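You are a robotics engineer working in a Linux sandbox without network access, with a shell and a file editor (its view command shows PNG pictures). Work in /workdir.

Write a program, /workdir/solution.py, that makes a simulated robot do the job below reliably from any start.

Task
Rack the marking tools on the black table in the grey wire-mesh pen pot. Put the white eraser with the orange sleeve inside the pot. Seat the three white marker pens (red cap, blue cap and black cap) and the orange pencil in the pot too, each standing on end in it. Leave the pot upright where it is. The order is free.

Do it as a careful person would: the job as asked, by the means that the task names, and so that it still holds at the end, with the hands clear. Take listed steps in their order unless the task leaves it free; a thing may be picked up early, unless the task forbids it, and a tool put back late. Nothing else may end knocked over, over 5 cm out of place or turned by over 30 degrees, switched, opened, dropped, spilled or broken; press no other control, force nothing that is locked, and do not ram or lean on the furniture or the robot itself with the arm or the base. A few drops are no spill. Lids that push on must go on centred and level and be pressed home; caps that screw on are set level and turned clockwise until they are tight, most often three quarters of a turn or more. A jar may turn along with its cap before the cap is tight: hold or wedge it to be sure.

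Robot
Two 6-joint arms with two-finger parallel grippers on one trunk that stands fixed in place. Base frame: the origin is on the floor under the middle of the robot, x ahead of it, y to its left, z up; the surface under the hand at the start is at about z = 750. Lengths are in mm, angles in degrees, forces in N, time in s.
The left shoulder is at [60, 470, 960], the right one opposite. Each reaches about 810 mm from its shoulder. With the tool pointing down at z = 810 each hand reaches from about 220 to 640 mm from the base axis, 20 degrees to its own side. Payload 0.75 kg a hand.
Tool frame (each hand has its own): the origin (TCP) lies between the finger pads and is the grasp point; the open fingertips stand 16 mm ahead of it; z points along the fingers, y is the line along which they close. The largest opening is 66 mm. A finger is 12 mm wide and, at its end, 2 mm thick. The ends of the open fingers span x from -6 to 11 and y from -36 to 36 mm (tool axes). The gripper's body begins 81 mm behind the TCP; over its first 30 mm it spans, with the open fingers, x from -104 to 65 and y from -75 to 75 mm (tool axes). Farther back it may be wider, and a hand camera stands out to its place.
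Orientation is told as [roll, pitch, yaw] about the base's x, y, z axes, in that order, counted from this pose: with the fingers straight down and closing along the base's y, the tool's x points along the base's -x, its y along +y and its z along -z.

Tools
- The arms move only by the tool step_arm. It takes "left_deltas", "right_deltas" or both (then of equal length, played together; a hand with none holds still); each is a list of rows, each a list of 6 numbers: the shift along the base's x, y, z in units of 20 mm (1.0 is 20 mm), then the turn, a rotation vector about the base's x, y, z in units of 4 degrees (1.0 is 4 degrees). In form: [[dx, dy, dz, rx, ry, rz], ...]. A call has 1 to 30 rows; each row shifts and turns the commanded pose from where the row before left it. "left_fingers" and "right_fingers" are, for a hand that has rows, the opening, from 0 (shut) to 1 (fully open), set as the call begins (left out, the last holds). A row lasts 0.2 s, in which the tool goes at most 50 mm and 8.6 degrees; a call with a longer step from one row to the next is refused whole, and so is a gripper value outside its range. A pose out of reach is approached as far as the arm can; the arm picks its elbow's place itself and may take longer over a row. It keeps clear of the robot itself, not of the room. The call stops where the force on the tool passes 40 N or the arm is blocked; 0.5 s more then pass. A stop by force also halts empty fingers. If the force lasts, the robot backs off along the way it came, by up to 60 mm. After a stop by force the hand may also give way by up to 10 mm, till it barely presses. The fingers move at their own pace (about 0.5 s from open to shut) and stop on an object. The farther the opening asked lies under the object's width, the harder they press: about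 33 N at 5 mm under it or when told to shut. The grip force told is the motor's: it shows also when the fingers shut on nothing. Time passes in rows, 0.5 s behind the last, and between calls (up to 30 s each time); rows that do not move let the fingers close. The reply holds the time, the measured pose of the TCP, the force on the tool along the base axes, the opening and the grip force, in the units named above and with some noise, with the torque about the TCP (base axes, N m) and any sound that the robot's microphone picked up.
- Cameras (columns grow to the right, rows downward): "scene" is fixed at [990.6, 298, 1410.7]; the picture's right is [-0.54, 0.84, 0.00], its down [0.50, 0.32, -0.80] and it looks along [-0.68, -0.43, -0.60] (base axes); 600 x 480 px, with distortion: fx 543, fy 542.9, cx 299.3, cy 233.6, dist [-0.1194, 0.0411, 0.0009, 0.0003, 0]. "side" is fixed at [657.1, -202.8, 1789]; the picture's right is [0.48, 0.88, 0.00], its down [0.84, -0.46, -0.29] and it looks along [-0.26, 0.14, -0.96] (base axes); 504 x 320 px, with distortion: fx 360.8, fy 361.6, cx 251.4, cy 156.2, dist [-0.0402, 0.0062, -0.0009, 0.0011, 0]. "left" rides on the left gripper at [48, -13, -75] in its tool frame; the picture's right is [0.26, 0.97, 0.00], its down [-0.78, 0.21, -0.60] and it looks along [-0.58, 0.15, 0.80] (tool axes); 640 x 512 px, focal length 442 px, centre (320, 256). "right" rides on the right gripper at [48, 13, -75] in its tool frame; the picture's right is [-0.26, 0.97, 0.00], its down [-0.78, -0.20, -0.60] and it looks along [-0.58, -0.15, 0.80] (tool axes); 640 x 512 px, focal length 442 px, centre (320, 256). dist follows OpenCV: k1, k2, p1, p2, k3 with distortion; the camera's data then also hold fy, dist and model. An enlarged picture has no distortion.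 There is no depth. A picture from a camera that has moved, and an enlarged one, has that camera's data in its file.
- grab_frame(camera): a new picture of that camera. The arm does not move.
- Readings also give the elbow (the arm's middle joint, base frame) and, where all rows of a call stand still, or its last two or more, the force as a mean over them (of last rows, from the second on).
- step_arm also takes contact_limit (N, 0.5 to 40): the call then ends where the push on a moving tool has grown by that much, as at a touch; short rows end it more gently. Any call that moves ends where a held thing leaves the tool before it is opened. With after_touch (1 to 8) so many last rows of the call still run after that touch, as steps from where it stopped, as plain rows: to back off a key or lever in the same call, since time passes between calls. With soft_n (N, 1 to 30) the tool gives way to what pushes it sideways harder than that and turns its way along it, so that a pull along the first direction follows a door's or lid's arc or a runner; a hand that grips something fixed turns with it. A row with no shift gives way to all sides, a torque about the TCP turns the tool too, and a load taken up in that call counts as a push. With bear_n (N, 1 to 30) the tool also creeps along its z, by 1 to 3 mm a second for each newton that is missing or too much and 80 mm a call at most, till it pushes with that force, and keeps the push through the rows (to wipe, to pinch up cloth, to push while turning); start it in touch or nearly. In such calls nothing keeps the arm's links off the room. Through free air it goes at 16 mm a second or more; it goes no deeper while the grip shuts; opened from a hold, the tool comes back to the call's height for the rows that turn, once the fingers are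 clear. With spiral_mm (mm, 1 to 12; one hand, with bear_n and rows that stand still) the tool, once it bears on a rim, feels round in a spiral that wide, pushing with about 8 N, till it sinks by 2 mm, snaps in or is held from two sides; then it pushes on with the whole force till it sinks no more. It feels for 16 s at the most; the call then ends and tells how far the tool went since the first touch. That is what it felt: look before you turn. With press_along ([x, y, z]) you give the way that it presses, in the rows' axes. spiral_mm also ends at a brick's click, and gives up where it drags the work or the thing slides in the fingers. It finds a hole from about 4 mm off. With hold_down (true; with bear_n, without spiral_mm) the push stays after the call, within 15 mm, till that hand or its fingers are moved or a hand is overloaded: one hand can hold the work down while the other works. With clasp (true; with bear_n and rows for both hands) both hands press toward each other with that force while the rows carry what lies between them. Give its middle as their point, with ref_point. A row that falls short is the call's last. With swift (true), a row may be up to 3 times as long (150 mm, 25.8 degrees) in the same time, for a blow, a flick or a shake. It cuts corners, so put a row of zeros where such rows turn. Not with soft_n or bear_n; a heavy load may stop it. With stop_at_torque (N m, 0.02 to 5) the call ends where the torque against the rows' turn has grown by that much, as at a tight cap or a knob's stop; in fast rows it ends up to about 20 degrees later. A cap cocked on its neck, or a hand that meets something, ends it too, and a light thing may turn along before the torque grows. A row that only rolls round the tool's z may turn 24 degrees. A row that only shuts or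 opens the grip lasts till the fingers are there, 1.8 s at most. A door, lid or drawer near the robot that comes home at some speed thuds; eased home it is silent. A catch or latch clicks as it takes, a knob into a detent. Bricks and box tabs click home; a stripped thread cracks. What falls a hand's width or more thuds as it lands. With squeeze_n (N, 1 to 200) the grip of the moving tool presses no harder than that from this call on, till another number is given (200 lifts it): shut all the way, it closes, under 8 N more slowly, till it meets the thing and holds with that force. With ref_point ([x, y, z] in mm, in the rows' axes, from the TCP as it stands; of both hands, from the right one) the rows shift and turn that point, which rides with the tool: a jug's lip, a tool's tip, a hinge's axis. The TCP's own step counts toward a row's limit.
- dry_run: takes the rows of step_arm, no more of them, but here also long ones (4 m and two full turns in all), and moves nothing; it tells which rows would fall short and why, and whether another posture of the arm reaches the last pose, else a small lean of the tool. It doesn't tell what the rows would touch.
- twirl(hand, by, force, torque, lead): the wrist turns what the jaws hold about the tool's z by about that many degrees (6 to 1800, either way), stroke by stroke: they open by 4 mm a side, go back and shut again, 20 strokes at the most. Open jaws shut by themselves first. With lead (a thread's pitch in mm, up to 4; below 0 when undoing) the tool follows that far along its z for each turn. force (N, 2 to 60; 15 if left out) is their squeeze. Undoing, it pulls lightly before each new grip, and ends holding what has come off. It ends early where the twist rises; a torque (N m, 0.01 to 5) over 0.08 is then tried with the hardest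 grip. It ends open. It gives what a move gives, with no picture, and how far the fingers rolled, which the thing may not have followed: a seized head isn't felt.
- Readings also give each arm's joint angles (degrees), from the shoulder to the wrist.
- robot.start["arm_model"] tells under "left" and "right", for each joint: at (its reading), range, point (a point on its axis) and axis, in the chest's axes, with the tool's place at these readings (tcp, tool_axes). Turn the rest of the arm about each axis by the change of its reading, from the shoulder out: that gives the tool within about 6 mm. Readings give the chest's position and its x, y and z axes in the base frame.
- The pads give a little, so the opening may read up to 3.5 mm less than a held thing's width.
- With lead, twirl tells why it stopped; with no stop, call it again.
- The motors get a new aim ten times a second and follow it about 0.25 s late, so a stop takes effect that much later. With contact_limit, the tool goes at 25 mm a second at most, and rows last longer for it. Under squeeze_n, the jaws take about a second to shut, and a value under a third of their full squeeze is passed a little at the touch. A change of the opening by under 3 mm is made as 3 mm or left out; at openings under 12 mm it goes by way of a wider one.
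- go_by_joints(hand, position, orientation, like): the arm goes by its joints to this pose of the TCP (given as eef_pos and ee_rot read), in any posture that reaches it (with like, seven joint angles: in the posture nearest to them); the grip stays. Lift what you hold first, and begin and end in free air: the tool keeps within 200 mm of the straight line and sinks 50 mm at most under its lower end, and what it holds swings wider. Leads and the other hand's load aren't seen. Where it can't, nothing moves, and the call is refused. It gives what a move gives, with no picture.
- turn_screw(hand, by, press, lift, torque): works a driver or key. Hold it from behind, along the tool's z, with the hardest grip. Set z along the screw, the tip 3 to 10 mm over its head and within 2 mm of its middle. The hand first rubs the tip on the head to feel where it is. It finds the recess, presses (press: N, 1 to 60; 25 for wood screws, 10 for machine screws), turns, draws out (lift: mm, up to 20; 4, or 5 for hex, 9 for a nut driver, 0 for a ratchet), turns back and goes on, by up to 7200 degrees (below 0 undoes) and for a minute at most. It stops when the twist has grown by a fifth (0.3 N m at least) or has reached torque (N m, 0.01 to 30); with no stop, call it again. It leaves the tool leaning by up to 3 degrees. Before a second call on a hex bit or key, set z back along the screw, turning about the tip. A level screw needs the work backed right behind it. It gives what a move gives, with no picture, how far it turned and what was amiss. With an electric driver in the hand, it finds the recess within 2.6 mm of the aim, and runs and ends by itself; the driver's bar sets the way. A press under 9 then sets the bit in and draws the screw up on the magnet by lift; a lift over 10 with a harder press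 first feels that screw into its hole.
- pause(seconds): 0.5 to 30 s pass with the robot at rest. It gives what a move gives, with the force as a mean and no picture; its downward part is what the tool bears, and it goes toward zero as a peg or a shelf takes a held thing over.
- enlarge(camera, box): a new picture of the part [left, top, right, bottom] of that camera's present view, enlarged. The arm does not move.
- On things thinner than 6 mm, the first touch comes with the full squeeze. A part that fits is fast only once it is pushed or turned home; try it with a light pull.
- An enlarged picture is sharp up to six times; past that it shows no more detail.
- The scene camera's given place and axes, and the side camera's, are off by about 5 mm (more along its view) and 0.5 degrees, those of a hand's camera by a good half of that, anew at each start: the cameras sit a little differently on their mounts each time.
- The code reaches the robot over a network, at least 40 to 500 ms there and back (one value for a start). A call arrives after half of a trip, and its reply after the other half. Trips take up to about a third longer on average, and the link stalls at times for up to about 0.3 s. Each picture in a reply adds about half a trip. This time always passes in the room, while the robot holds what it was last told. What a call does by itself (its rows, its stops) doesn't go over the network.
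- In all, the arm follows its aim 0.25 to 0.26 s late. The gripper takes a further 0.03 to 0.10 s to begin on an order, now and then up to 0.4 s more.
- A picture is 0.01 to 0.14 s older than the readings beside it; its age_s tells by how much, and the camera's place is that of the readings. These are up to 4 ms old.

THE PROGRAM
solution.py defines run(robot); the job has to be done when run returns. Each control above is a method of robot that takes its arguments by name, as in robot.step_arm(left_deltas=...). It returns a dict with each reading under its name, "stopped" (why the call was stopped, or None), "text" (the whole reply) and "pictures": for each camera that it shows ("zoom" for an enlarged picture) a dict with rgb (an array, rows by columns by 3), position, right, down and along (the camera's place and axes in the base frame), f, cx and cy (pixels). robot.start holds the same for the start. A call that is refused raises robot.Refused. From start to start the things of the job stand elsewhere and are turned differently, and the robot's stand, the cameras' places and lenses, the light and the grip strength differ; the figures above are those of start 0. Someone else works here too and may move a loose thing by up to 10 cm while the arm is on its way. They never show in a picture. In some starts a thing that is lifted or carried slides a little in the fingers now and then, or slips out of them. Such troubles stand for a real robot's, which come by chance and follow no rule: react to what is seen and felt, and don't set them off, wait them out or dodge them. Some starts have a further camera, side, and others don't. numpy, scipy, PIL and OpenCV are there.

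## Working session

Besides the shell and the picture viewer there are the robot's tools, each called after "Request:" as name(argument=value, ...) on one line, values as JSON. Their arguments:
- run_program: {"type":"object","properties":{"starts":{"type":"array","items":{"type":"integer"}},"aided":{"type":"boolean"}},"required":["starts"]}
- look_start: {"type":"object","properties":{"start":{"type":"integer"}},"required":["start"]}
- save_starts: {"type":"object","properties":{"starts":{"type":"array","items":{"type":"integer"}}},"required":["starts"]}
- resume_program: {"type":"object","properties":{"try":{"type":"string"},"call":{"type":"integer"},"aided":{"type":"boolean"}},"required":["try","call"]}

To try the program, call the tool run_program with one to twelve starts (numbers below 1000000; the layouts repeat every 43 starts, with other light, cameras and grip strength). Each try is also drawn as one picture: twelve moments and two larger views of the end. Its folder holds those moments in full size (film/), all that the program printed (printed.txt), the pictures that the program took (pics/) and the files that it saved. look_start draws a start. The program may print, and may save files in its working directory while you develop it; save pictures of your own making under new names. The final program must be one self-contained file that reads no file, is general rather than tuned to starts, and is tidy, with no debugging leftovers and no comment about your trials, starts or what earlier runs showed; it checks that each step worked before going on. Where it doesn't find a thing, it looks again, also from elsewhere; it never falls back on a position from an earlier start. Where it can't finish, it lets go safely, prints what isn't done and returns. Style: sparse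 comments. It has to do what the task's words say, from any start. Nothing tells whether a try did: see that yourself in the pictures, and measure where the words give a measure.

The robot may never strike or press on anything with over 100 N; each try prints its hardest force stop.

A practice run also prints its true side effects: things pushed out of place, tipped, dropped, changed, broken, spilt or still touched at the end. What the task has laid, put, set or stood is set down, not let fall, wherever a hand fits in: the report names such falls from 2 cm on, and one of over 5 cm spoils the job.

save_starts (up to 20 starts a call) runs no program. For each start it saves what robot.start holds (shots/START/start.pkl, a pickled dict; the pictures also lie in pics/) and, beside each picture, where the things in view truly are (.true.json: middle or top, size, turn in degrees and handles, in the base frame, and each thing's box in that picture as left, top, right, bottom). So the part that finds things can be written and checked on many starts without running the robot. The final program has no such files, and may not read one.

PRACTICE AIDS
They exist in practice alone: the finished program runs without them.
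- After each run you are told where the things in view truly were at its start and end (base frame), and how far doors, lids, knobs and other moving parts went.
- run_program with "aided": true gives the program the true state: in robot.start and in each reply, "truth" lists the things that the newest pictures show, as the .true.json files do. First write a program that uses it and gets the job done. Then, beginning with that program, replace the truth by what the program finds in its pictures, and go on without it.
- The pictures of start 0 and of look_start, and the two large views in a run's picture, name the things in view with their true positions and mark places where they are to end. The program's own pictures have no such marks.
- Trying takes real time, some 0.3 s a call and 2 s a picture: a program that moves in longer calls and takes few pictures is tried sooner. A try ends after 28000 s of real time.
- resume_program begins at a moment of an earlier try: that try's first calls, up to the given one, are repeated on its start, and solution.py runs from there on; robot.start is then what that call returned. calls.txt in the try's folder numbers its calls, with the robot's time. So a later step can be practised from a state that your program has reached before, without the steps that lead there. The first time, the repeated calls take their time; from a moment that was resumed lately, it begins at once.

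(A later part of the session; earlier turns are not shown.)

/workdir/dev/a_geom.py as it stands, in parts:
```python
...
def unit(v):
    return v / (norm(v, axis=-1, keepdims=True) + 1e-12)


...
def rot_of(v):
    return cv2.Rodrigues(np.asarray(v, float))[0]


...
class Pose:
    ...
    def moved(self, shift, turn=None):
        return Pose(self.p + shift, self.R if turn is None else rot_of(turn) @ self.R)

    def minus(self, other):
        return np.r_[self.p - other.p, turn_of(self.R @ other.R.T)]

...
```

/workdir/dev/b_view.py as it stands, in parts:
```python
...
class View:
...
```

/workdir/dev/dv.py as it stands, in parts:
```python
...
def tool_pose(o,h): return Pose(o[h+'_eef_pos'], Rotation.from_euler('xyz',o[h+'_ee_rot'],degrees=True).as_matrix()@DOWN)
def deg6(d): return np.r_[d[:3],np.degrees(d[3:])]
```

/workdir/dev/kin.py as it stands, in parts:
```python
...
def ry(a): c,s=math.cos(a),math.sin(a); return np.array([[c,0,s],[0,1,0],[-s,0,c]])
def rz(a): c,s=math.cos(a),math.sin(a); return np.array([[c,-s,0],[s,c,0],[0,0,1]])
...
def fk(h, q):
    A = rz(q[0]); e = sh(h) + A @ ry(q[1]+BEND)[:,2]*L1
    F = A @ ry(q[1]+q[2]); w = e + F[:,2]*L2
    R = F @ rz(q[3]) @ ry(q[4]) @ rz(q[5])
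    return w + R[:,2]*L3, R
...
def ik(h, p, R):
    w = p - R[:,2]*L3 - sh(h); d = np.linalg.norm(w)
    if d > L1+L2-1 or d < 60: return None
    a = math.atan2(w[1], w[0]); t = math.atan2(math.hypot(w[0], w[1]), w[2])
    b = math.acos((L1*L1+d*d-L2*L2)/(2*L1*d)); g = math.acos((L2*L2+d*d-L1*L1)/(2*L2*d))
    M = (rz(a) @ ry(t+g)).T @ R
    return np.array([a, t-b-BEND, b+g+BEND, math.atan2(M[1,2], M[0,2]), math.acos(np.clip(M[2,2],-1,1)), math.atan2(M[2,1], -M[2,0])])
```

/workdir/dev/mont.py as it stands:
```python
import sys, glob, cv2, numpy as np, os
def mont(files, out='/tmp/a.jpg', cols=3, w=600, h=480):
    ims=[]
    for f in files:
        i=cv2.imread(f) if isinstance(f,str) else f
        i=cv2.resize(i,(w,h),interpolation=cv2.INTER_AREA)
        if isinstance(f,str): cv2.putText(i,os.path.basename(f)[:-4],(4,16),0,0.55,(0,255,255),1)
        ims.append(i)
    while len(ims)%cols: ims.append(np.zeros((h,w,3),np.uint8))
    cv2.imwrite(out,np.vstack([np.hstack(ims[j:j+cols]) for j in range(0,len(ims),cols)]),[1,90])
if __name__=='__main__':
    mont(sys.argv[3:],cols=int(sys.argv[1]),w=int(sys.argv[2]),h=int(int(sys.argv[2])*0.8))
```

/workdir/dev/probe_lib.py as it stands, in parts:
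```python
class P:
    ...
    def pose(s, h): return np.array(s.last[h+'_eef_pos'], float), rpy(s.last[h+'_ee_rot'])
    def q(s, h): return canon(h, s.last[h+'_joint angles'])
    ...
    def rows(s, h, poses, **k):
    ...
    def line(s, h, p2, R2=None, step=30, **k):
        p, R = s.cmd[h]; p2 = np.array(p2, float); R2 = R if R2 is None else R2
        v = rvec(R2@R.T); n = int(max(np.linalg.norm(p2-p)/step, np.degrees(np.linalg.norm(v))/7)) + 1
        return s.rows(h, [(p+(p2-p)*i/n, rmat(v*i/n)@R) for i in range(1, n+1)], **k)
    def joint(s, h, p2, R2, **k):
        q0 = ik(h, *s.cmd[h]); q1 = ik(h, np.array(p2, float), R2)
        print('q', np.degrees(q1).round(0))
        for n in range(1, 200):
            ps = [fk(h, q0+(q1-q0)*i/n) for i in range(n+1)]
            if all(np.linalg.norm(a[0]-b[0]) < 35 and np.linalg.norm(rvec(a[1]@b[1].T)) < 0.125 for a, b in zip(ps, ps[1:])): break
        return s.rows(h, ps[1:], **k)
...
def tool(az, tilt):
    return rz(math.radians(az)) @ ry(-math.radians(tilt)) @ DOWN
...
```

```bash
cd /workdir/dev && cat > t6.py <<'E'
for f in ('a_geom','b_view','c_model','dv'): exec(open(f+'.py').read())
import kin
for st in (22,27):
 log=pickle.load(open(f'../runs/006_start{st}/log.pkl','rb'))
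 for h in HANDS:
  for name,fn in dict(mine=lambda v:rot_of(v),xyz=lambda v:Rotation.from_euler('xyz',v).as_matrix(),zyx=lambda v:Rotation.from_euler('XYZ',v).as_matrix()).items():
    c=tool_pose(log[0][2],h); E=[]
    for e in log[1:]:
        if e[0]=='step_arm' and h+'_deltas' in e[1]:
            for r in e[1][h+'_deltas']: c=Pose(c.p+np.array(r[:3])*20,fn(np.radians(np.array(r[3:])*4))@c.R)
            m=tool_pose(e[2],h)
            if e[2]['stopped']: break
            E.append(deg6(m.minus(c)))
    E=np.array(E); print(st,h,name,np.sqrt((E[:23]**2).mean(0)),E[22])
    if name=='mine' and h=='right': print(E[:24,3:].T)
E
python3 t6.py
```

```text
22 left mine [2.1 2.8 7.  1.5 1.7 0.7] [  0.8  -5.5 -10.4   2.9   1.9   1. ]
22 left xyz [2.1 2.8 7.  5.5 1.7 2.2] [  0.8  -5.5 -10.4  13.9  -0.8  -0.6]
22 left zyx [2.1 2.8 7.  3.5 3.  2.4] [  0.8  -5.5 -10.4  -8.1   4.    2.4]
22 right mine [2.5 2.3 6.6 1.5 1.5 0.6] [ -0.1   2.1 -13.3  -2.5   1.5  -0.1]
[[ 0.9 -1.9 -2.  -1.7 -1.7 -3.7 -0.   0.3 -0.3  0.2  0.1  0.1  0.5 -0.3 -0.3 -0.2 -0.4 -2.  -2.1 -0.8 -2.4 -0.8 -2.5 -2.5]
 [ 0.4  1.1  1.   0.5  1.5  1.6  2.4  2.4  1.8  1.9  2.   1.6  1.6  2.3  2.4  1.8 -0.1  0.7  1.2 -0.1  0.6 -0.2  1.5  1.5]
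 [-0.  -1.1 -0.6 -0.4 -0.5 -0.7  1.3  0.4  0.3  0.5  0.4  0.6  0.2  0.5  0.4  0.2  0.7 -0.1 -0.1 -1.   0.2 -1.  -0.1 -0.4]]
22 right xyz [2.5 2.3 6.6 2.4 4.1 2.7] [ -0.1   2.1 -13.3  -2.9  -0.1   0.1]
22 right zyx [2.5 2.3 6.6 1.7 2.2 2. ] [ -0.1   2.1 -13.3  -2.1   3.2  -0.4]
27 left mine [ 2.4  2.8 11.   1.7  1.6  0.7] [-1.1  1.9 -1.1  2.   0.7  0.7]
27 left xyz [ 2.4  2.8 11.   2.3  1.7  1.4] [-1.1  1.9 -1.1  5.4 -2.2  0.7]
27 left zyx [ 2.4  2.8 11.   2.5  3.6  2. ] [-1.1  1.9 -1.1 -1.5  3.3  0.7]
27 right mine [2.4 2.9 5.6 1.6 1.7 0.8] [  1.1   2.8 -12.4  -2.3   0.8  -0.1]
[[ 1.1 -2.1 -1.8 -2.2  0.3 -2.  -1.2 -2.6 -0.1  0.4 -0.9 -2.8 -1.1 -2.6 -0.7  0.  -1.1 -0.9 -1.  -0.4 -1.2 -2.2 -2.3 -2.2]
 [ 0.5  1.1  1.3  0.9  2.4  1.2  1.7  1.6  2.1  2.   2.4  2.   1.7  1.8  1.7  2.1  2.   3.   2.4 -0.6 -0.8  0.8  0.8  0.8]
 [ 0.1 -1.2 -0.5 -1.2  1.3 -1.3  0.6 -1.2  0.5 -0.1  0.3 -1.3  0.5 -1.3  0.5  0.8 -1.2  0.6  0.2  0.3 -0.2 -0.4 -0.1 -0.5]]
27 right xyz [ 2.4  2.9  5.6 10.8 15.6 10.2] [  1.1   2.8 -12.4  -3.3 -27.5  -1.3]
27 right zyx [ 2.4  2.9  5.6  9.7 13.4  9.4] [  1.1   2.8 -12.4  -3.   29.    1. ]
```

```bash
cd /workdir/dev && cat > t7.py <<'E'
for f in ('a_geom','b_view','c_model','dv'): exec(open(f+'.py').read())
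import kin
np.set_printoptions(precision=2,sign=' ',floatmode='fixed')
def jac(h,q):
    P=Pose(*kin.fk(h,q)); return np.array([Pose(*kin.fk(h,q+1e-5*e)).minus(P)/1e-5*[.001,.001,.001,1,1,1] for e in np.eye(6)]).T
for st,h in ((22,'left'),(27,'right')):
 log=pickle.load(open(f'../runs/006_start{st}/log.pkl','rb'))
 prev=None
 for i,e in enumerate([e for e in log if len(e)>3 and h+'_deltas' in e[1]]):
    o=e[2]; T=tool_pose(o,h); q=kin.ik(h,T.p,T.R); tau=jac(h,q).T@np.r_[o[h+'_ft_force'],o[h+'_ft_torque']]
    if prev is not None and (st==22 and (i<14 or i>22) and i<44 or st==27 and 23<i<44): print(np.degrees(q-prev).round(1)[[0,1,2,4]], np.degrees(q-e[3]), tau)
    prev=q
 print()
E
python3 t7.py
```

```text
[ -4.30 -28.80  44.70 -21.70] [-0.64  1.04 -1.06  3.07  0.77 -3.08] [ 1.45  0.01 -4.42 -0.21 -2.66  0.11]
[  4.30  22.50 -49.00  34.10] [-0.52 -0.41 -0.03  1.22  0.12 -1.57] [-2.26  2.32  5.68  0.31  4.17 -0.03]
[-4.70  5.40 -2.10 -0.30] [-0.19 -0.35  0.15  1.43  0.53 -1.51] [-1.58  1.57  5.49  0.68  4.91 -0.01]
[ 4.20 -4.30  5.00  4.40] [-0.62  2.05 -1.53  1.63  0.23 -1.78] [ 2.02 -0.17 -5.10 -0.52 -5.19  0.01]
[ 1.20  0.00  1.10 -1.30] [-0.43 -0.56 -0.46  0.66  0.47 -1.27] [ 0.44 -2.05 -1.97 -0.55 -0.47 -0.04]
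[-42.40   1.50   5.60  -2.80] [-0.08 -0.78  0.66  0.24 -0.28 -0.23] [-0.28 -1.96 -1.45  0.09 -0.06 -0.01]
[ 20.60 -23.90  13.00   1.40] [-0.00  1.34 -0.60 -0.52 -0.30 -0.04] [-0.67 -0.27 -4.83 -0.13 -3.91  0.01]
[  3.30 -18.20  39.10 -30.50] [ 0.57  0.68 -1.14 -1.55  1.29  1.16] [-0.13 -0.40 -4.25  0.08 -2.32  0.01]
[  3.20   4.10 -18.20  22.00] [ 0.66 -0.28 -0.36 -1.26  0.95  0.42] [-0.61  1.27  4.67  0.10  2.27  0.01]
[ 13.00   3.20  23.40 -29.40] [ 0.28 -0.75 -1.02 -0.18  2.56 -0.07] [-0.25 -1.93 -1.95 -0.37 -0.01  0.04]
[19.10  4.60 -3.10  3.50] [ 0.29 -0.30 -0.24 -0.15  2.01 -0.16] [-0.97  0.22  3.97  0.71  1.99  0.11]
[-14.30  35.60 -65.50  38.00] [ 0.60  1.16 -2.15 -1.12  2.92 -0.66] [-1.28  1.33  5.14  0.28  4.19 -0.03]
[  1.30 -17.00  18.70   0.60] [-0.13  2.88 -2.52 -0.99  2.80 -0.78] [ 0.78 -0.75 -5.08 -0.46 -3.44  0.00]
[ 0.20 -0.10 -0.30  0.00] [-0.38  2.49 -2.55 -0.41  3.82  0.57] [-0.16  3.26  3.55 -0.71  1.41 -0.01]
[ 0.40 -0.00 -0.20 -0.20] [-0.31  2.12 -2.25 -0.44  3.68  0.57] [-0.22  2.63  3.57 -0.65  1.84  0.03]
[ 0.30  0.00 -1.00  0.10] [-0.31  1.82 -2.72 -0.40  3.81  0.59] [ 0.70  2.34  4.67 -0.50  2.81  0.04]
[ 0.00  0.00 -0.00 -0.00] [ 0.03  2.17 -3.23 -0.60  3.77  0.92] [-0.73 -1.22 -3.70  0.43 -2.18  0.04]
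[-0.30 -0.10  0.40 -0.10] [ 0.04  2.44 -3.30 -0.79  3.67  1.01] [-0.85 -1.00 -3.93  0.28 -2.66 -0.04]
[-0.30  0.00  0.50  0.00] [ 0.10  2.79 -3.25 -0.83  3.66  1.02] [-0.99 -0.72 -4.36  0.34 -2.99  0.01]
[-0.40 -0.00  0.40  0.10] [ 0.04  3.09 -3.33 -0.74  3.69  1.03] [-0.94 -0.04 -4.83  0.41 -3.78 -0.03]
[-0.10 -0.00  0.20  0.10] [-0.02  3.05 -2.57 -0.64  3.31  0.75] [ 0.07  3.15  1.56 -0.39 -0.42 -0.01]
[ 0.00  0.00 -0.50  0.50] [ 0.00  3.05 -2.45 -0.54  3.27  0.68] [ 0.42  3.79  3.11 -0.52  0.52  0.02]
[-0.00 -0.10 -0.40  0.40] [-0.04  2.98 -2.28 -0.42  3.13  0.55] [ 0.43  4.21  3.30 -0.50  0.46 -0.01]
[ 0.00 -0.00 -0.70  0.50] [-0.02  2.92 -2.38 -0.42  3.12  0.62] [ 0.18  3.98  3.46 -0.54  0.75  0.06]
[ 0.00 -0.00 -0.70  0.60] [-0.00  2.88 -2.46 -0.42  3.22  0.68] [ 0.22  3.73  3.50 -0.60  0.88  0.00]
[-0.00 -0.00 -0.00  0.00] [-0.00  2.90 -3.11 -0.57  3.77  0.90] [-1.06 -0.07 -3.47  0.34 -2.58  0.08]
[-0.00  0.00  0.20 -0.50] [-0.01  2.92 -3.51 -0.62  3.83  1.06] [-1.33 -0.82 -4.33  0.37 -2.96  0.03]
[-0.00 -0.00  0.70 -0.50] [-0.06  2.91 -3.40 -0.69  3.82  1.01] [-1.52 -0.99 -4.86  0.32 -3.29 -0.01]
[ 0.00 -0.00  0.80 -0.60] [-0.02  2.88 -3.22 -0.78  3.73  1.02] [-1.26 -0.65 -4.73  0.29 -3.32 -0.04]
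[-0.00  0.00  0.60 -0.40] [-0.06  2.91 -3.22 -0.80  3.86  0.99] [-1.11 -0.29 -4.60  0.34 -3.32 -0.02]
[ 0.00 -0.00  0.60 -0.70] [-0.03  2.87 -3.18 -0.74  3.65  1.00] [-0.71 -0.97 -4.85  0.54 -3.18 -0.00]
[-0.00 -0.00  0.90 -0.60] [-0.06  2.82 -2.89 -0.72  3.57  0.88] [-1.48 -0.94 -4.85  0.28 -3.22 -0.00]
[ 0.10 -0.20  0.70 -0.30] [-0.16  3.13 -2.92 -0.72  3.56  0.87] [-2.26 -0.13 -5.09  0.12 -3.78  0.05]
[ 0.10 -0.40  0.50 -0.10] [-0.30  3.28 -3.16 -0.65  3.75  0.68] [-1.67 -0.49 -5.30  0.29 -3.75 -0.08]

[-0.40 -0.00 -0.90  0.50] [ 0.58  0.24 -0.20 -1.54  0.64  1.59] [ 1.62  2.66  5.66 -0.53  3.36  0.00]
[-0.30  0.00 -0.50  0.30] [ 0.49 -0.25  0.04 -1.51  0.62  1.42] [ 1.80  2.69  6.41 -0.55  4.04  0.03]
[-0.00  0.00 -0.10  0.10] [ 0.21  0.29 -0.80 -1.45  1.01  1.29] [ 0.40 -0.00  1.09 -0.10  0.93 -0.03]
[ 0.10 -0.10  0.40 -0.30] [ 0.08  0.71 -1.16 -1.40  1.01  1.15] [-1.21 -2.58 -4.70  0.42 -2.58 -0.01]
[ 0.30  0.00  0.50 -0.20] [ 0.15  1.22 -1.39 -1.29  1.16  1.25] [-1.68 -1.76 -5.08  0.34 -3.30 -0.04]
[ 0.20 -0.10  0.70 -0.40] [ 0.10  1.62 -1.43 -1.32  1.05  1.26] [-1.64 -1.49 -5.51  0.45 -3.79 -0.01]
[ 0.10  0.00 -0.10  0.30] [ 0.15  1.61 -0.87 -1.32  0.77  1.35] [-0.36  2.59  0.87 -0.29 -0.76  0.00]
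[ 0.00 -0.00 -0.40  0.60] [ 0.20  1.54 -0.57 -1.33  0.84  1.30] [ 0.11  4.04  4.39 -0.74  1.56 -0.02]
[-0.00 -0.00 -0.70  0.50] [ 0.18  1.44 -0.64 -1.39  0.79  1.35] [ 0.05  3.81  4.32 -0.78  1.62 -0.02]
[ 0.00  0.00 -0.80  0.60] [ 0.23  1.40 -0.72 -1.37  0.78  1.33] [-0.09  4.01  4.70 -0.90  1.85 -0.01]
[-0.00 -0.00 -0.50  0.60] [ 0.21  1.31 -0.51 -1.35  0.82  1.25] [ 0.84  3.47  4.62 -0.47  2.09  0.03]
[-0.00  0.00 -0.10  0.10] [ 0.20  1.42 -1.31 -1.39  1.49  1.43] [-0.51  1.15 -0.05 -0.15 -0.39  0.04]
[ 0.10 -0.00  0.40 -0.90] [ 0.25  1.47 -1.59 -1.48  1.18  1.60] [-1.58 -2.02 -5.53  0.45 -3.60  0.02]
[-0.00 -0.10  0.70 -0.60] [ 0.25  1.47 -1.55 -1.52  1.10  1.69] [-1.90 -1.54 -5.20  0.16 -3.53  0.01]
[ 0.00  0.00  0.80 -0.50] [ 0.29  1.53 -1.35 -1.68  1.11  1.70] [-2.51 -1.62 -5.74  0.04 -3.98 -0.00]
[-0.00  0.00  0.60 -0.40] [ 0.26  1.58 -1.39 -1.58  1.22  1.57] [-1.74 -1.56 -5.74  0.33 -3.95  0.02]
[ 0.00 -0.10  0.50 -0.60] [ 0.27  1.54 -1.51 -1.55  1.12  1.55] [-1.26 -1.47 -5.48  0.44 -3.68  0.01]
[-0.00  0.00  0.30 -0.30] [ 0.27  1.59 -1.80 -1.56  1.37  1.57] [-1.08 -1.79 -5.56  0.54 -3.59  0.04]
[ 0.10 -0.00 -0.00 -0.00] [ 0.05  1.15 -1.17 -1.45  1.29  1.28] [-0.51  1.03  0.31 -0.25 -0.06 -0.00]
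[ 0.30 -0.00  0.10 -0.10] [ 0.10  0.68 -0.46 -1.28  1.07  1.18] [-0.31  0.79  0.63 -0.16  0.37 -0.01]
```

```bash
cd /workdir/dev && cat > p4.py <<'E'
def run(robot):
    b = P(robot); h='left'
    A = ([400,150,950], tool(-43,30)); B = ([520,50,950], tool(-43,45)); C=([520,50,1010], tool(-43,45))
    b.joint(h, *A)
    print(robot.dry_run(left_deltas=[[0,0,0,0,0,0]]))
    print(robot.dry_run(left_deltas=[[30,0,0,0,0,0]]))
    for i in range(3):
        b.line(h, *B); b.line(h, *A)
    print('trans only')
    b.line(h, *B)
    for i in range(3):
        b.line(h, *C); b.line(h, *C); b.line(h, *B)
    print('tiny turn')
    for i in range(3):
        b.line(h, C[0], tool(-43,45.5)); b.line(h, C[0], tool(-43,45)); b.line(h, *B)
    print('roll')
    for i in range(3):
        b.joint(h, B[0], tool(-10,45)@rz(math.pi)); b.joint(h, *B)
    print('slow roll')
    for i in range(2):
        q0 = ik(h, *b.cmd[h]); q1 = ik(h, np.array(B[0],float), tool(-10,45)@rz(math.pi))
        b.rows(h, [fk(h, q0+(q1-q0)*t) for t in np.linspace(0,1,61)[1:]])
        b.rows(h, [fk(h, q1+(q0-q1)*t) for t in np.linspace(0,1,61)[1:]])
E
cat kin.py probe_lib.py p4.py | sed "/print('q'/d" > ../solution.py
```

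```text
(no output)
```

Request:
run_program(starts=[22], aided=true)

```text
start 22: the program ran to its end; ended at 127 s after 42 calls; force stops 0; side effects: none; picture: runs/007_start22/film.png
truly, at the start (base frame, mm): eraser middle [537.0, -218.0, 756.0], turned 128.0 degrees; pen pot middle [455.0, 41.0, 799.0], turned -165.0 degrees; marker pen middle [589.0, 213.0, 759.0], turned -51.0 degrees; marker pen middle [295.0, 225.0, 759.0], turned 8.0 degrees; marker pen middle [421.0, -145.0, 759.0], turned -123.0 degrees; orange pencil middle [291.0, -14.0, 753.0], turned 55.0 degrees; white tailor's chalk middle [330.0, -150.0, 753.0], turned -90.0 degrees
truly, at the end (base frame, mm): eraser middle [537.0, -218.0, 756.0], turned 128.0 degrees; pen pot middle [455.0, 41.0, 799.0], turned -165.0 degrees; marker pen middle [589.0, 213.0, 759.0], turned -51.0 degrees; marker pen middle [295.0, 225.0, 759.0], turned 8.0 degrees; marker pen middle [421.0, -145.0, 759.0], turned -123.0 degrees; orange pencil middle [291.0, -14.0, 753.0], turned 55.0 degrees; white tailor's chalk middle [330.0, -150.0, 753.0], turned -90.0 degrees; small card sheet middle [707.0, -155.0, 750.0], its own corners [[575.0, -30.0, 750.0], [634.0, -321.0, 750.0], [840.0, -279.0, 751.0], [780.0, 12.0, 750.0]], 100% lying open; frayed cloth sliver middle [709.0, -282.0, 756.0], its own corners [[696.0, -269.0, 751.0], [716.0, -300.0, 762.0], [718.0, -294.0, 761.0], [705.0, -271.0, 753.0]], 100% lying open; large card sheet middle [870.0, -146.0, 786.0], its own corners [[686.0, 2.0, 751.0], [711.0, -300.0, 755.0], [1086.0, -279.0, 807.0], [1000.0, 19.0, 802.0]], 100% lying open; curl of ravelled yarn middle [702.0, -303.0, 755.0], its own corners [[703.0, -291.0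, 753.0], [689.0, -304.0, 751.0], [698.0, -314.0, 755.0], [720.0, -305.0, 760.0]], 100% lying open; narrow cloth offcut middle [665.0, -329.0, 751.0], its own corners [[595.0, -275.0, 751.0], [649.0, -378.0, 752.0], [732.0, -349.0, 750.0], [734.0, -295.0, 762.0]], 100% lying open
.  50. 950.] off [-1.  -0.1  5.3] [-0.6  0.5 -0.7] F [2.6, -1.5, 6.7] w 66.0 None []
left t 26.0 cmd [ 520.   50. 1010.] off [ -1.4  -0.8 -25.9] [ 1.2  2.4 -0.9] F [0.5, -1.2, -7.2] w 66.0 None []
left t 27.0 cmd [ 520.   50. 1010.] off [ -1.   -0.8 -24.9] [ 1.2  2.4 -0.9] F [0.7, -0.7, -8.8] w 66.0 None []
left t 28.4 cmd [520.  50. 950.] off [-0.9  0.   4. ] [-0.5  0.5 -0.8] F [1.7, -2.3, 5.9] w 66.0 None []
tiny turn
left t 29.8 cmd [ 520.   50. 1010.] off [ -1.1   0.  -28. ] [ 1.5  2.7 -1. ] F [1.5, -0.7, -8.9] w 66.0 None []
left t 30.8 cmd [ 520.   50. 1010.] off [ -0.2   0.7 -25.1] [ 1.   2.1 -0.5] F [-0.6, 1.8, -7.7] w 66.0 None []
left t 32.1 cmd [520.  50. 950.] off [-1.1  1.8  5.3] [-0.4  0.6 -0.4] F [2.7, -2.8, 5.6] w 66.0 None []
left t 33.5 cmd [ 520.   50. 1010.] off [ -0.9  -0.1 -26.7] [ 1.2  2.4 -0.8] F [0.3, 0.1, -8.8] w 66.0 None []
left t 34.5 cmd [ 520.   50. 1010.] off [ -1.   0. -23.] [ 1.1  2.4 -0.9] F [-1.4, 1.2, -7.2] w 66.0 None []
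left t 35.9 cmd [520.  50. 950.] off [-2.2  0.6  4.7] [-0.5  0.6 -0.9] F [1.0, -2.4, 6.4] w 66.0 None []
left t 37.3 cmd [ 520.   50. 1010.] off [ -0.9   1.6 -27. ] [ 1.3  2.5 -0.5] F [0.3, 0.3, -8.6] w 66.0 None []
left t 38.3 cmd [ 520.   50. 1010.] off [ -0.6   1.  -21.9] [ 1.1  2.2 -0.5] F [-2.3, 3.1, -7.4] w 66.0 None []
left t 39.7 cmd [520.  50. 950.] off [-0.4  0.7  4.8] [-0.4  0.6 -0.4] F [2.5, -2.1, 6.7] w 66.0 None []
roll
left t 45.1 cmd [520.  50. 950.] off [-1.4  2.1 -1.7] [1.  1.6 0.9] F [-12.0, 17.4, -1.4] w 66.0 None []
left t 50.5 cmd [520.  50. 950.] off [ -1.8  -0.1 -22.5] [ 1.3  2.  -1.1] F [16.1, -15.1, -2.9] w 66.0 None []
left t 55.9 cmd [520.  50. 950.] off [-1.3  2.5 -1.8] [1.  1.6 1.1] F [-12.7, 16.4, -1.2] w 66.0 None []
left t 61.3 cmd [520.  50. 950.] off [ -2.    0.4 -22.1] [ 1.3  2.  -1.3] F [16.2, -14.8, -2.2] w 66.0 None []
left t 66.7 cmd [520.  50. 950.] off [-1.6  2.4 -2.2] [1.2 1.6 1.1] F [-9.3, 12.8, -0.2] w 66.0 None []
left t 72.4 cmd [520.  50. 950.] off [ -3.2   0.  -22. ] [ 1.4  2.1 -0.9] F [16.0, -15.7, -1.8] w 66.0 None []
slow roll
left t 86.0 cmd [520.  50. 950.] off [-0.9  3.5 -1.8] [1.1 1.7 1.1] F [-8.7, 10.7, 1.2] w 66.0 None []
left t 99.6 cmd [520.  50. 950.] off [ -2.4   0.1 -22.7] [ 1.2  2.2 -1.1] F [16.6, -14.3, -1.5] w 66.0 None []
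left t 113.2 cmd [520.  50. 950.] off [-0.9  3.2 -1.8] [1.4 1.7 1. ] F [-11.8, 16.5, -1.3] w 66.0 None []
left t 126.8 cmd [520.  50. 950.] off [ -1.5  -0.5 -23. ] [ 1.2  2.2 -0.9] F [13.8, -12.2, -2.5] w 66.0 None []
```

```bash
cd /workdir; cut -c1-420 $(ls -d runs/* | tail -1)/printed.txt | sed 's/w 66.0 None \[\]//; s/cmd .* off/off/'
```

```text
left t 2.3 off [-2.7  0.7 -8.7] [ 0.6  1.9 -0.2] F [11.1, -12.2, -1.8] 
{'stopped': None, 'text': 'every row is in reach', 'every row is in reach': '', 'truth': [{'name': 'eraser', 'centre': [537.0, -218.0, 756.0], 'size': [62.0, 22.0, 12.0], 'yaw': 128.0, 'tilt': 0, 'foot_top_z': [750.0, 762.0]}, {'name': 'pen pot', 'centre': [455.0, 41.0, 799.0], 'size': [80.0, 80.0, 98.0], 'yaw': -165.0, 'tilt': 0, 'foot_top_z': [750.0, 848.0]}, {'name': 'marker pen', 'centre': [589.0, 213.0, 759.0], 
{'stopped': None, 'text': 'left hand would fall short: row 1 (row 1: the arm is stretched; short by 341.0 mm and 0.0 degrees; no clear posture reaches the last pose from here)', 'left hand would fall short': 'row 1 (row 1: the arm is stretched; short by 341.0 mm and 0.0 degrees; no clear posture reaches the last pose from here)', 'truth': [{'name': 'eraser', 'centre': [537.0, -218.0, 756.0], 'size': [62.0, 22.0, 12.0
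left t 4.8 off [-5.5  3.4 -2.8] [ 0.1  1.1 -0.9] F [-13.7, 10.0, -0.1] 
left t 6.8 off [ 1.3 -0.2 -9.4] [-0.1  1.2 -0.4] F [11.7, -9.6, -3.5] 
left t 9.0 off [-4.7  2.3 -2.3] [ 0.1  1.1 -0.8] F [-11.9, 10.4, 0.9] 
left t 11.1 off [ 1.5  0.8 -8.8] [ 0.2  1.3 -0.2] F [12.1, -9.6, -3.7] 
left t 13.1 off [-5.1  3.  -1.7] [ 0.2  1.3 -0.8] F [-13.0, 10.1, 0.4] 
left t 15.1 off [ 1.4  1.6 -7.4] [ 0.2  1.3 -0.2] F [12.1, -8.6, -2.5] 
trans only
left t 17.1 off [-5.9  3.5 -0.6] [ 0.1  1.1 -0.8] F [-12.6, 10.3, -0.5] 
left t 18.4 off [ -1.8   0.6 -27.6] [ 1.5  2.6 -0.8] F [-0.1, 0.0, -8.5] 
left t 19.4 off [ -1.7   0.4 -26.3] [ 1.5  2.4 -0.8] F [1.0, -0.3, -8.8] 
left t 20.8 off [-1.7  0.8  5. ] [-0.3  0.5 -0.7] F [2.7, -2.9, 5.8] 
left t 22.2 off [ -2.4   0.4 -25.9] [ 1.2  2.4 -0.9] F [-0.5, -0.3, -7.8] 
left t 23.2 off [ -2.1   0.3 -24.9] [ 1.2  2.4 -0.9] F [-0.2, -0.9, -9.0] 
left t 24.6 off [-1.  -0.1  5.3] [-0.6  0.5 -0.7] F [2.6, -1.5, 6.7] 
left t 26.0 off [ -1.4  -0.8 -25.9] [ 1.2  2.4 -0.9] F [0.5, -1.2, -7.2] 
left t 27.0 off [ -1.   -0.8 -24.9] [ 1.2  2.4 -0.9] F [0.7, -0.7, -8.8] 
left t 28.4 off [-0.9  0.   4. ] [-0.5  0.5 -0.8] F [1.7, -2.3, 5.9] 
tiny turn
left t 29.8 off [ -1.1   0.  -28. ] [ 1.5  2.7 -1. ] F [1.5, -0.7, -8.9] 
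left t 30.8 off [ -0.2   0.7 -25.1] [ 1.   2.1 -0.5] F [-0.6, 1.8, -7.7] 
left t 32.1 off [-1.1  1.8  5.3] [-0.4  0.6 -0.4] F [2.7, -2.8, 5.6] 
left t 33.5 off [ -0.9  -0.1 -26.7] [ 1.2  2.4 -0.8] F [0.3, 0.1, -8.8] 
left t 34.5 off [ -1.   0. -23.] [ 1.1  2.4 -0.9] F [-1.4, 1.2, -7.2] 
left t 35.9 off [-2.2  0.6  4.7] [-0.5  0.6 -0.9] F [1.0, -2.4, 6.4] 
left t 37.3 off [ -0.9   1.6 -27. ] [ 1.3  2.5 -0.5] F [0.3, 0.3, -8.6] 
left t 38.3 off [ -0.6   1.  -21.9] [ 1.1  2.2 -0.5] F [-2.3, 3.1, -7.4] 
left t 39.7 off [-0.4  0.7  4.8] [-0.4  0.6 -0.4] F [2.5, -2.1, 6.7] 
roll
left t 45.1 off [-1.4  2.1 -1.7] [1.  1.6 0.9] F [-12.0, 17.4, -1.4] 
left t 50.5 off [ -1.8  -0.1 -22.5] [ 1.3  2.  -1.1] F [16.1, -15.1, -2.9] 
left t 55.9 off [-1.3  2.5 -1.8] [1.  1.6 1.1] F [-12.7, 16.4, -1.2] 
left t 61.3 off [ -2.    0.4 -22.1] [ 1.3  2.  -1.3] F [16.2, -14.8, -2.2] 
left t 66.7 off [-1.6  2.4 -2.2] [1.2 1.6 1.1] F [-9.3, 12.8, -0.2] 
left t 72.4 off [ -3.2   0.  -22. ] [ 1.4  2.1 -0.9] F [16.0, -15.7, -1.8] 
slow roll
left t 86.0 off [-0.9  3.5 -1.8] [1.1 1.7 1.1] F [-8.7, 10.7, 1.2] 
left t 99.6 off [ -2.4   0.1 -22.7] [ 1.2  2.2 -1.1] F [16.6, -14.3, -1.5] 
left t 113.2 off [-0.9  3.2 -1.8] [1.4 1.7 1. ] F [-11.8, 16.5, -1.3] 
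left t 126.8 off [ -1.5  -0.5 -23. ] [ 1.2  2.2 -0.9] F [13.8, -12.2, -2.5] 
```

```bash
cd /workdir/dev && cat > t8.py <<'E'
for f in ('a_geom','b_view','c_model','dv'): exec(open(f+'.py').read())
import kin
res=pickle.load(open('cal.pkl','rb'))
from scipy.optimize import least_squares
def grav(h,q):
    def U(q):
        A=kin.rz(q[0]); e=A@kin.ry(q[1]+kin.BEND)[:,2]*306; w=e+A@kin.ry(q[1]+q[2])[:,2]*300; p,R=kin.fk(h,q)
        return (0.8*e[2]*.6+0.9*(e[2]*.5+w[2]*.5)+0.8*(w[2]+(R@[-10,0,90])[2]))*9.81e-3
    return np.array([-(U(q+1e-5*e)-U(q))/1e-5 for e in np.eye(6)])
for mode in ('joint','+base','+grav','+dir','+sgn'):
 print(mode)
 for st in res:
  for h in HANDS:
    A=res[st][0][h]; D=[d+(np.sign(d[0]-A[max(i-1,0)][0]),grav(h,d[0])) for i,d in enumerate(A) if d[4]>1.2]
    sg=np.r_[[3]*6,[2]*3,[.3]*3,[8*(mode!='joint')+1e-6]*3,[1*(mode in('+grav','+dir','+sgn'))+1e-6]*6,[1*(mode=='+dir')+1e-6]*6,[1*(mode=='+sgn')+1e-6]*6]
    def model(x,q,dr,g):
        x=x*sg
        F=kin.fk(h,q+np.radians(x[:6]+x[15:21]*g+x[21:27]*dr+x[27:33]*np.tanh(g/.05))); return (Pose(*F)@Pose(x[6:9],rot_of(np.radians(x[9:12])))).moved(x[12:15])
    Ls=[np.linalg.cholesky(np.linalg.inv(d[3]+np.diag([.5,.5,.5,.002,.002,.002])**2)) for d in D]
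    def r(x): return np.r_[np.concatenate([L.T@T.minus(model(x,q,dr,g)) for L,(q,tool,T,cov,sc,dr,g) in zip(Ls,D)]),x]
    x=least_squares(r,np.zeros(len(sg)),loss='soft_l1',diff_step=None).x
    E=np.array([deg6(T.minus(model(x,q,dr,g))) for q,_,T,_,_,dr,g in D])
    print(' ',st,h,'res',np.median(np.abs(E),0)*1.48,(x*sg)[sg>1e-3].round(1).tolist())
E
python3 t8.py
```

```text
joint
  22 left res [2.8 3.4 1.9 0.3 0.5 0.2] [0.3, 1.0, -1.2, 1.5, 2.8, -1.6, -1.8, 1.9, 4.1, -0.0, 0.2, -0.0]
  22 right res [1.9 1.8 1.8 0.3 0.4 0.2] [-1.7, 0.8, -1.2, 3.3, 2.6, 1.5, -0.1, 0.7, 0.3, -0.1, 0.2, 0.0]
  27 left res [3.2 1.7 1.1 0.2 0.6 0.3] [1.0, 0.2, -0.4, -1.4, 2.1, 0.6, -1.7, -1.0, -1.2, -0.2, 0.0, 0.0]
  27 right res [1.7 1.4 0.9 0.2 0.4 0.2] [1.0, 0.2, -0.1, -1.8, -1.2, -2.3, -0.1, 1.2, -4.5, -0.3, 0.0, -0.0]
+base
  22 left res [0.9 0.7 1.1 0.2 0.2 0.1] [-0.3, 0.3, 0.0, 1.5, 2.6, -2.1, -2.4, 1.2, 4.6, -0.0, 0.1, -0.0, 8.3, -0.9, 2.1]
  22 right res [1.4 1.3 1.9 0.3 0.2 0.1] [-1.3, 0.4, -0.1, 3.4, 2.0, 1.7, 0.3, 1.1, 1.2, -0.0, 0.1, 0.0, 5.4, -0.7, 4.0]
  27 left res [0.8 0.7 0.9 0.1 0.3 0.2] [0.2, -0.0, 0.3, -1.4, 1.7, -0.1, -2.0, -1.7, 0.2, -0.1, 0.0, -0.0, 8.6, 3.7, 3.0]
  27 right res [1.1 0.8 1.  0.2 0.2 0.1] [0.4, 0.3, 0.1, -1.8, -1.3, -2.8, -0.1, 0.5, -4.0, -0.1, 0.1, -0.0, -4.3, 4.0, 1.9]
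+grav
  22 left res [0.6 0.6 1.1 0.2 0.2 0.1] [-0.2, 0.1, 0.4, 1.4, 2.6, -2.1, -2.5, 1.2, 5.7, -0.0, 0.1, -0.0, 8.5, -1.4, 3.0, 0.0, 0.0, -0.1, 0.4, 0.2, 0.0]
  22 right res [0.7 1.2 1.9 0.2 0.2 0.1] [-1.3, 0.2, 0.5, 3.4, 2.0, 1.7, 0.3, 1.1, 2.4, -0.0, 0.0, 0.0, 6.1, -0.7, 4.9, 0.0, 0.0, -0.1, 0.3, 0.4, -0.0]
  27 left res [0.8 0.7 1.  0.1 0.2 0.1] [0.2, -0.2, 0.5, -1.5, 1.7, -0.1, -2.0, -1.7, 0.6, -0.1, 0.0, -0.0, 8.9, 3.5, 3.2, -0.0, 0.0, -0.0, 0.2, 0.2, -0.1]
  27 right res [1.  0.7 1.1 0.1 0.2 0.1] [0.4, 0.1, -0.7, -1.8, -1.4, -2.9, 0.0, 0.4, -2.6, -0.1, 0.0, -0.0, -4.2, 4.1, 3.4, 0.0, 0.0, 0.2, 0.4, -0.0, -0.0]
+dir
  22 left res [0.6 0.6 0.8 0.2 0.2 0.1] [-0.3, 0.1, 0.7, 1.4, 2.6, -2.1, -2.4, 1.2, 5.9, -0.0, 0.1, -0.0, 8.6, -1.0, 3.1, 0.0, 0.0, -0.2, 0.4, 0.3, 0.0, -0.0, -0.0, -0.0, -0.0, 0.0, -0.0]
  22 right res [0.9 1.1 1.7 0.2 0.1 0.1] [-1.3, 0.3, 0.4, 3.4, 2.0, 1.7, 0.3, 1.1, 2.7, -0.0, 0.0, 0.0, 5.8, -1.1, 5.4, 0.0, 0.0, -0.1, 0.3, 0.4, -0.0, -0.0, -0.0, -0.0, -0.0, -0.0, 0.0]
  27 left res [0.8 0.7 0.8 0.1 0.2 0.1] [0.2, -0.2, 0.5, -1.5, 1.7, -0.1, -1.9, -1.7, 0.6, -0.1, 0.0, -0.0, 8.9, 3.7, 3.4, -0.0, 0.0, -0.0, 0.2, 0.1, -0.1, -0.0, -0.0, -0.0, -0.0, -0.0, -0.0]
  27 right res [1.  0.6 1.  0.1 0.2 0.1] [0.4, 0.2, -0.6, -1.8, -1.4, -2.8, 0.0, 0.4, -2.7, -0.2, 0.0, -0.0, -4.2, 4.1, 3.5, 0.0, 0.0, 0.2, 0.3, 0.0, -0.0, -0.0, -0.0, -0.0, -0.0, 0.0, -0.1]
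+sgn
  22 left res [0.6 0.6 1.  0.2 0.2 0.1] [-0.2, 0.1, 0.3, 1.4, 2.6, -2.1, -2.5, 1.2, 5.7, -0.0, 0.1, -0.0, 8.5, -1.4, 3.0, -0.0, 0.0, -0.1, 0.5, 0.1, 0.0, -0.0, 0.0, 0.0, -0.0, 0.0, 0.1]
  22 right res [0.7 1.2 1.9 0.3 0.2 0.1] [-1.3, 0.2, 0.4, 3.4, 2.0, 1.7, 0.3, 1.1, 2.3, -0.0, 0.0, 0.0, 5.9, -0.6, 5.0, -0.0, 0.0, -0.1, 0.5, 0.3, -0.0, 0.0, 0.0, 0.0, -0.1, 0.0, -0.3]
  27 left res [0.7 0.7 1.  0.1 0.2 0.1] [0.2, -0.2, 0.4, -1.5, 1.7, -0.1, -2.0, -1.7, 0.6, -0.1, 0.0, -0.0, 8.9, 3.6, 3.2, -0.0, 0.0, -0.0, 0.3, 0.3, -0.0, -0.0, -0.0, 0.0, -0.0, -0.0, -0.6]
  27 right res [0.9 0.7 1.1 0.1 0.2 0.1] [0.4, 0.1, -0.5, -1.8, -1.4, -2.8, 0.0, 0.5, -2.5, -0.2, 0.0, -0.0, -4.1, 4.1, 3.4, -0.0, 0.0, 0.2, 0.2, -0.1, -0.0, -0.0, 0.0, -0.1, 0.1, 0.0, -0.2]
```

```bash
cd /workdir/dev && cat > t9.py <<'E'
for f in ('a_geom','b_view','c_model','dv'): exec(open(f+'.py').read())
def ray(v,uv):
    xy=(np.array(uv,float)-v.c)/v.f
    if v.dist is not None: xy=cv2.undistortPoints(np.array([[uv]],float),np.array([[v.f[0],0,v.c[0]],[0,v.f[1],v.c[1]],[0,0,1]]),np.array(v.dist))[0,0]
    return v.pose.p, unit(v.pose.R@np.r_[xy,1])
def V(i): return View(pickle.load(open(f'../shots/{i}/start.pkl','rb'))['pictures']['scene'])
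def tri(obs):
    A=np.zeros((3,3));b=np.zeros(3)
    for i,uv in obs:
        p,d=ray(V(i),uv); M=np.eye(3)-np.outer(d,d); A+=M;b+=M@p
    return np.linalg.solve(A,b)
print('left front top corner',tri([(1,(523,159)),(2,(329,143)),(4,(301,89)),(6,(318,130)),(10,(586,157))]))
print('left front bottom',tri([(1,(520,180)),(4,(302,110)),(6,(316,152)),(10,(580,180))]))
print('right front top',tri([(0,(168,138)),(10,(50,257)),(11,(27,285)),(9,(238,72))]))
print('post foot',tri([(0,(466,132)),(1,(236,85)),(2,(58,203)),(3,(242,152)),(9,(466,122))]))
print('table corner start1', [ (lambda p,d:p+d*(750-p[2])/d[2])(*ray(V(i),uv)) for i,uv in ((1,(495,206)),(4,(292,163)),(9,(450,350)),(5,(536,290)),(3,(437,213)))])
ims=[]
for i in range(12,30): ims.append(cv2.imread(f'../shots/{i}/pics/000_scene.png'))
mont(ims,cols=6,w=320,h=256)
s=pickle.load(open('../shots/0/start.pkl','rb'))
for i in range(0,30,4):
    s=pickle.load(open(f'../shots/{i}/start.pkl','rb')); m=tool_pose(s,'left').inv()@View(s['pictures']['left']).pose; print(m.p,m.R[:,2]*100,s['pictures']['left']['f'], s['pictures']['left'].get('dist'), s['pictures']['side']['position'] if 'side' in s['pictures'] else None)
E
python3 t9.py
```

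```text
left front top corner [174.1 601.6 829.5]
left front bottom [164.1 622.6 746.1]
right front top [ 180.4 -594.3  840.7]
post foot [-200.3   -7.4  848.6]
table corner start1 [array([222.1, 534.3, 750. ]), array([229.4, 411. , 750. ]), array([232.1, 472.1, 750. ]), array([225.4, 382.7, 750. ]), array([199.6, 473.6, 750. ])]
[ 48.9 -12.  -74.1] [-57.7  15.3  80.3] 441.9 None [ 657.1 -202.8 1789. ]
[ 47.1 -13.8 -73.8] [-57.6  15.3  80.3] 441.9 None [  76.7 -234.9 1854.7]
[ 47.4 -11.8 -74.1] [-57.7  15.1  80.2] 441.9 None [ 371.2  -97.2 1808.3]
[ 49.2 -11.6 -73.8] [-57.8  15.3  80.1] 441.9 None [ 180.4 -186.8 1955.8]
[ 47.  -12.  -74.2] [-57.8  15.4  80.2] 441.9 None [ 441.   -39.9 1780.3]
[ 49.2 -13.2 -73.9] [-57.7  15.4  80.2] 441.9 None [ 390.6  343.3 1774.9]
[ 49.4 -13.  -74. ] [-57.6  15.4  80.3] 441.9 None [ 410.2 -149.9 1785. ]
[ 47.4 -13.1 -74.2] [-57.8  15.2  80.2] 441.9 None [ 178.   -80.9 2145.6]
```

View /tmp/a.jpg

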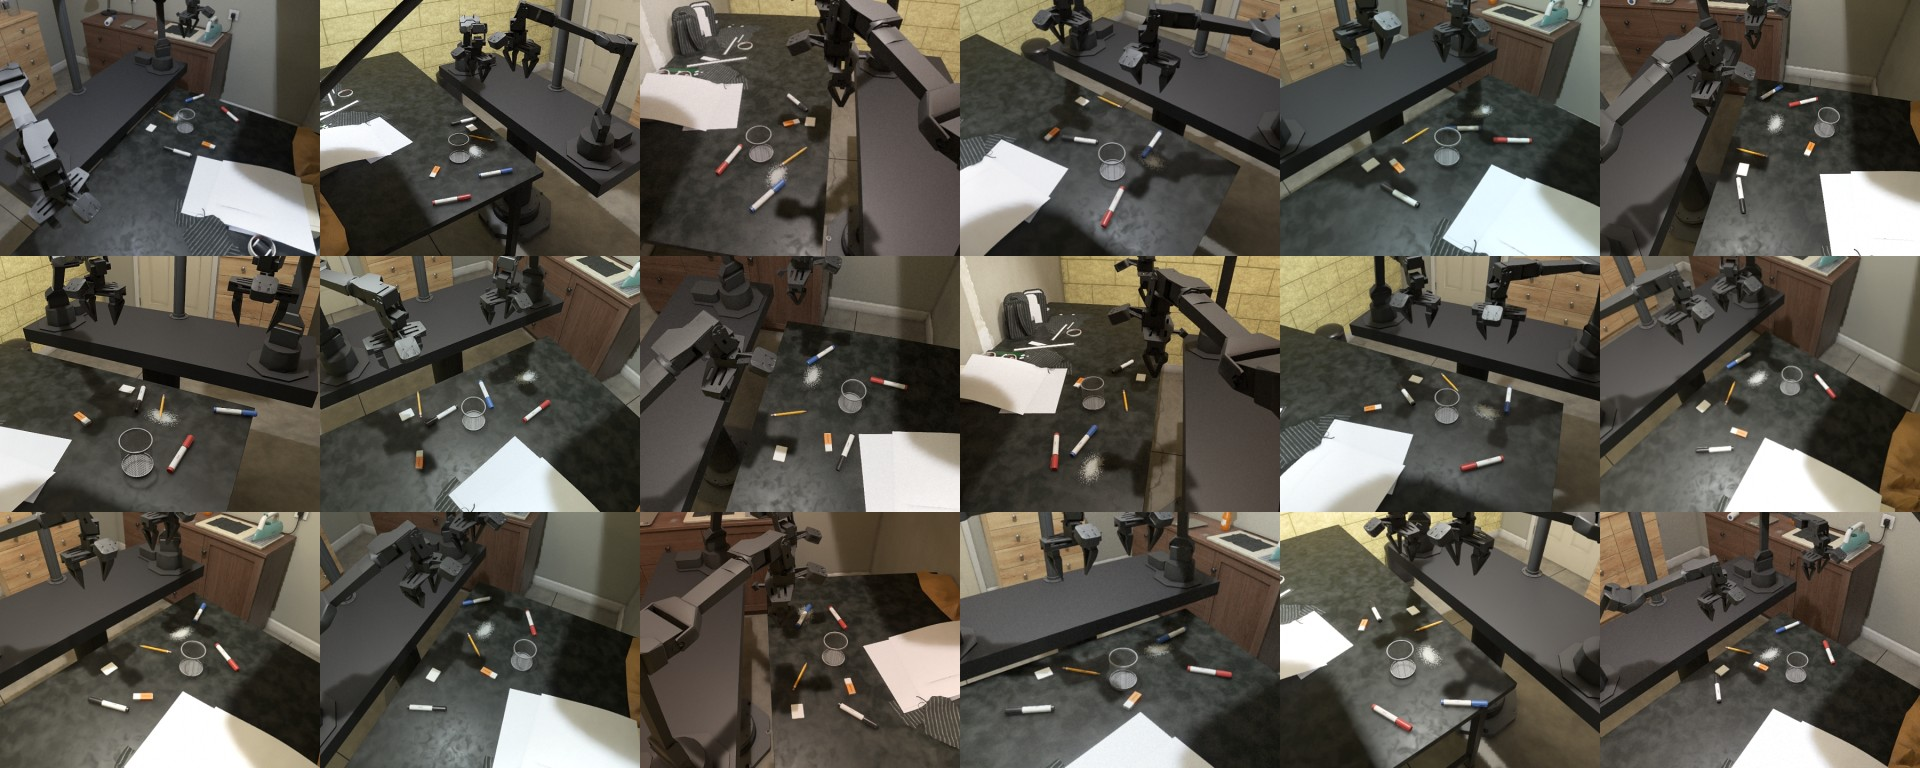

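```bash
cd /workdir/dev && python3 - <<'E'
from mont import mont
import glob,os
f=[f'../shots/{i}/pics/000_side.png' for i in (1,2,3,4,7,8,12,13,17,20,25,28) if os.path.exists(f'../shots/{i}/pics/000_side.png')]
print(len(glob.glob('../shots/*/pics/000_side.png')))
import cv2
mont([cv2.imread(x) for x in f],cols=4,w=480,h=305)
E
```

```text
30
```

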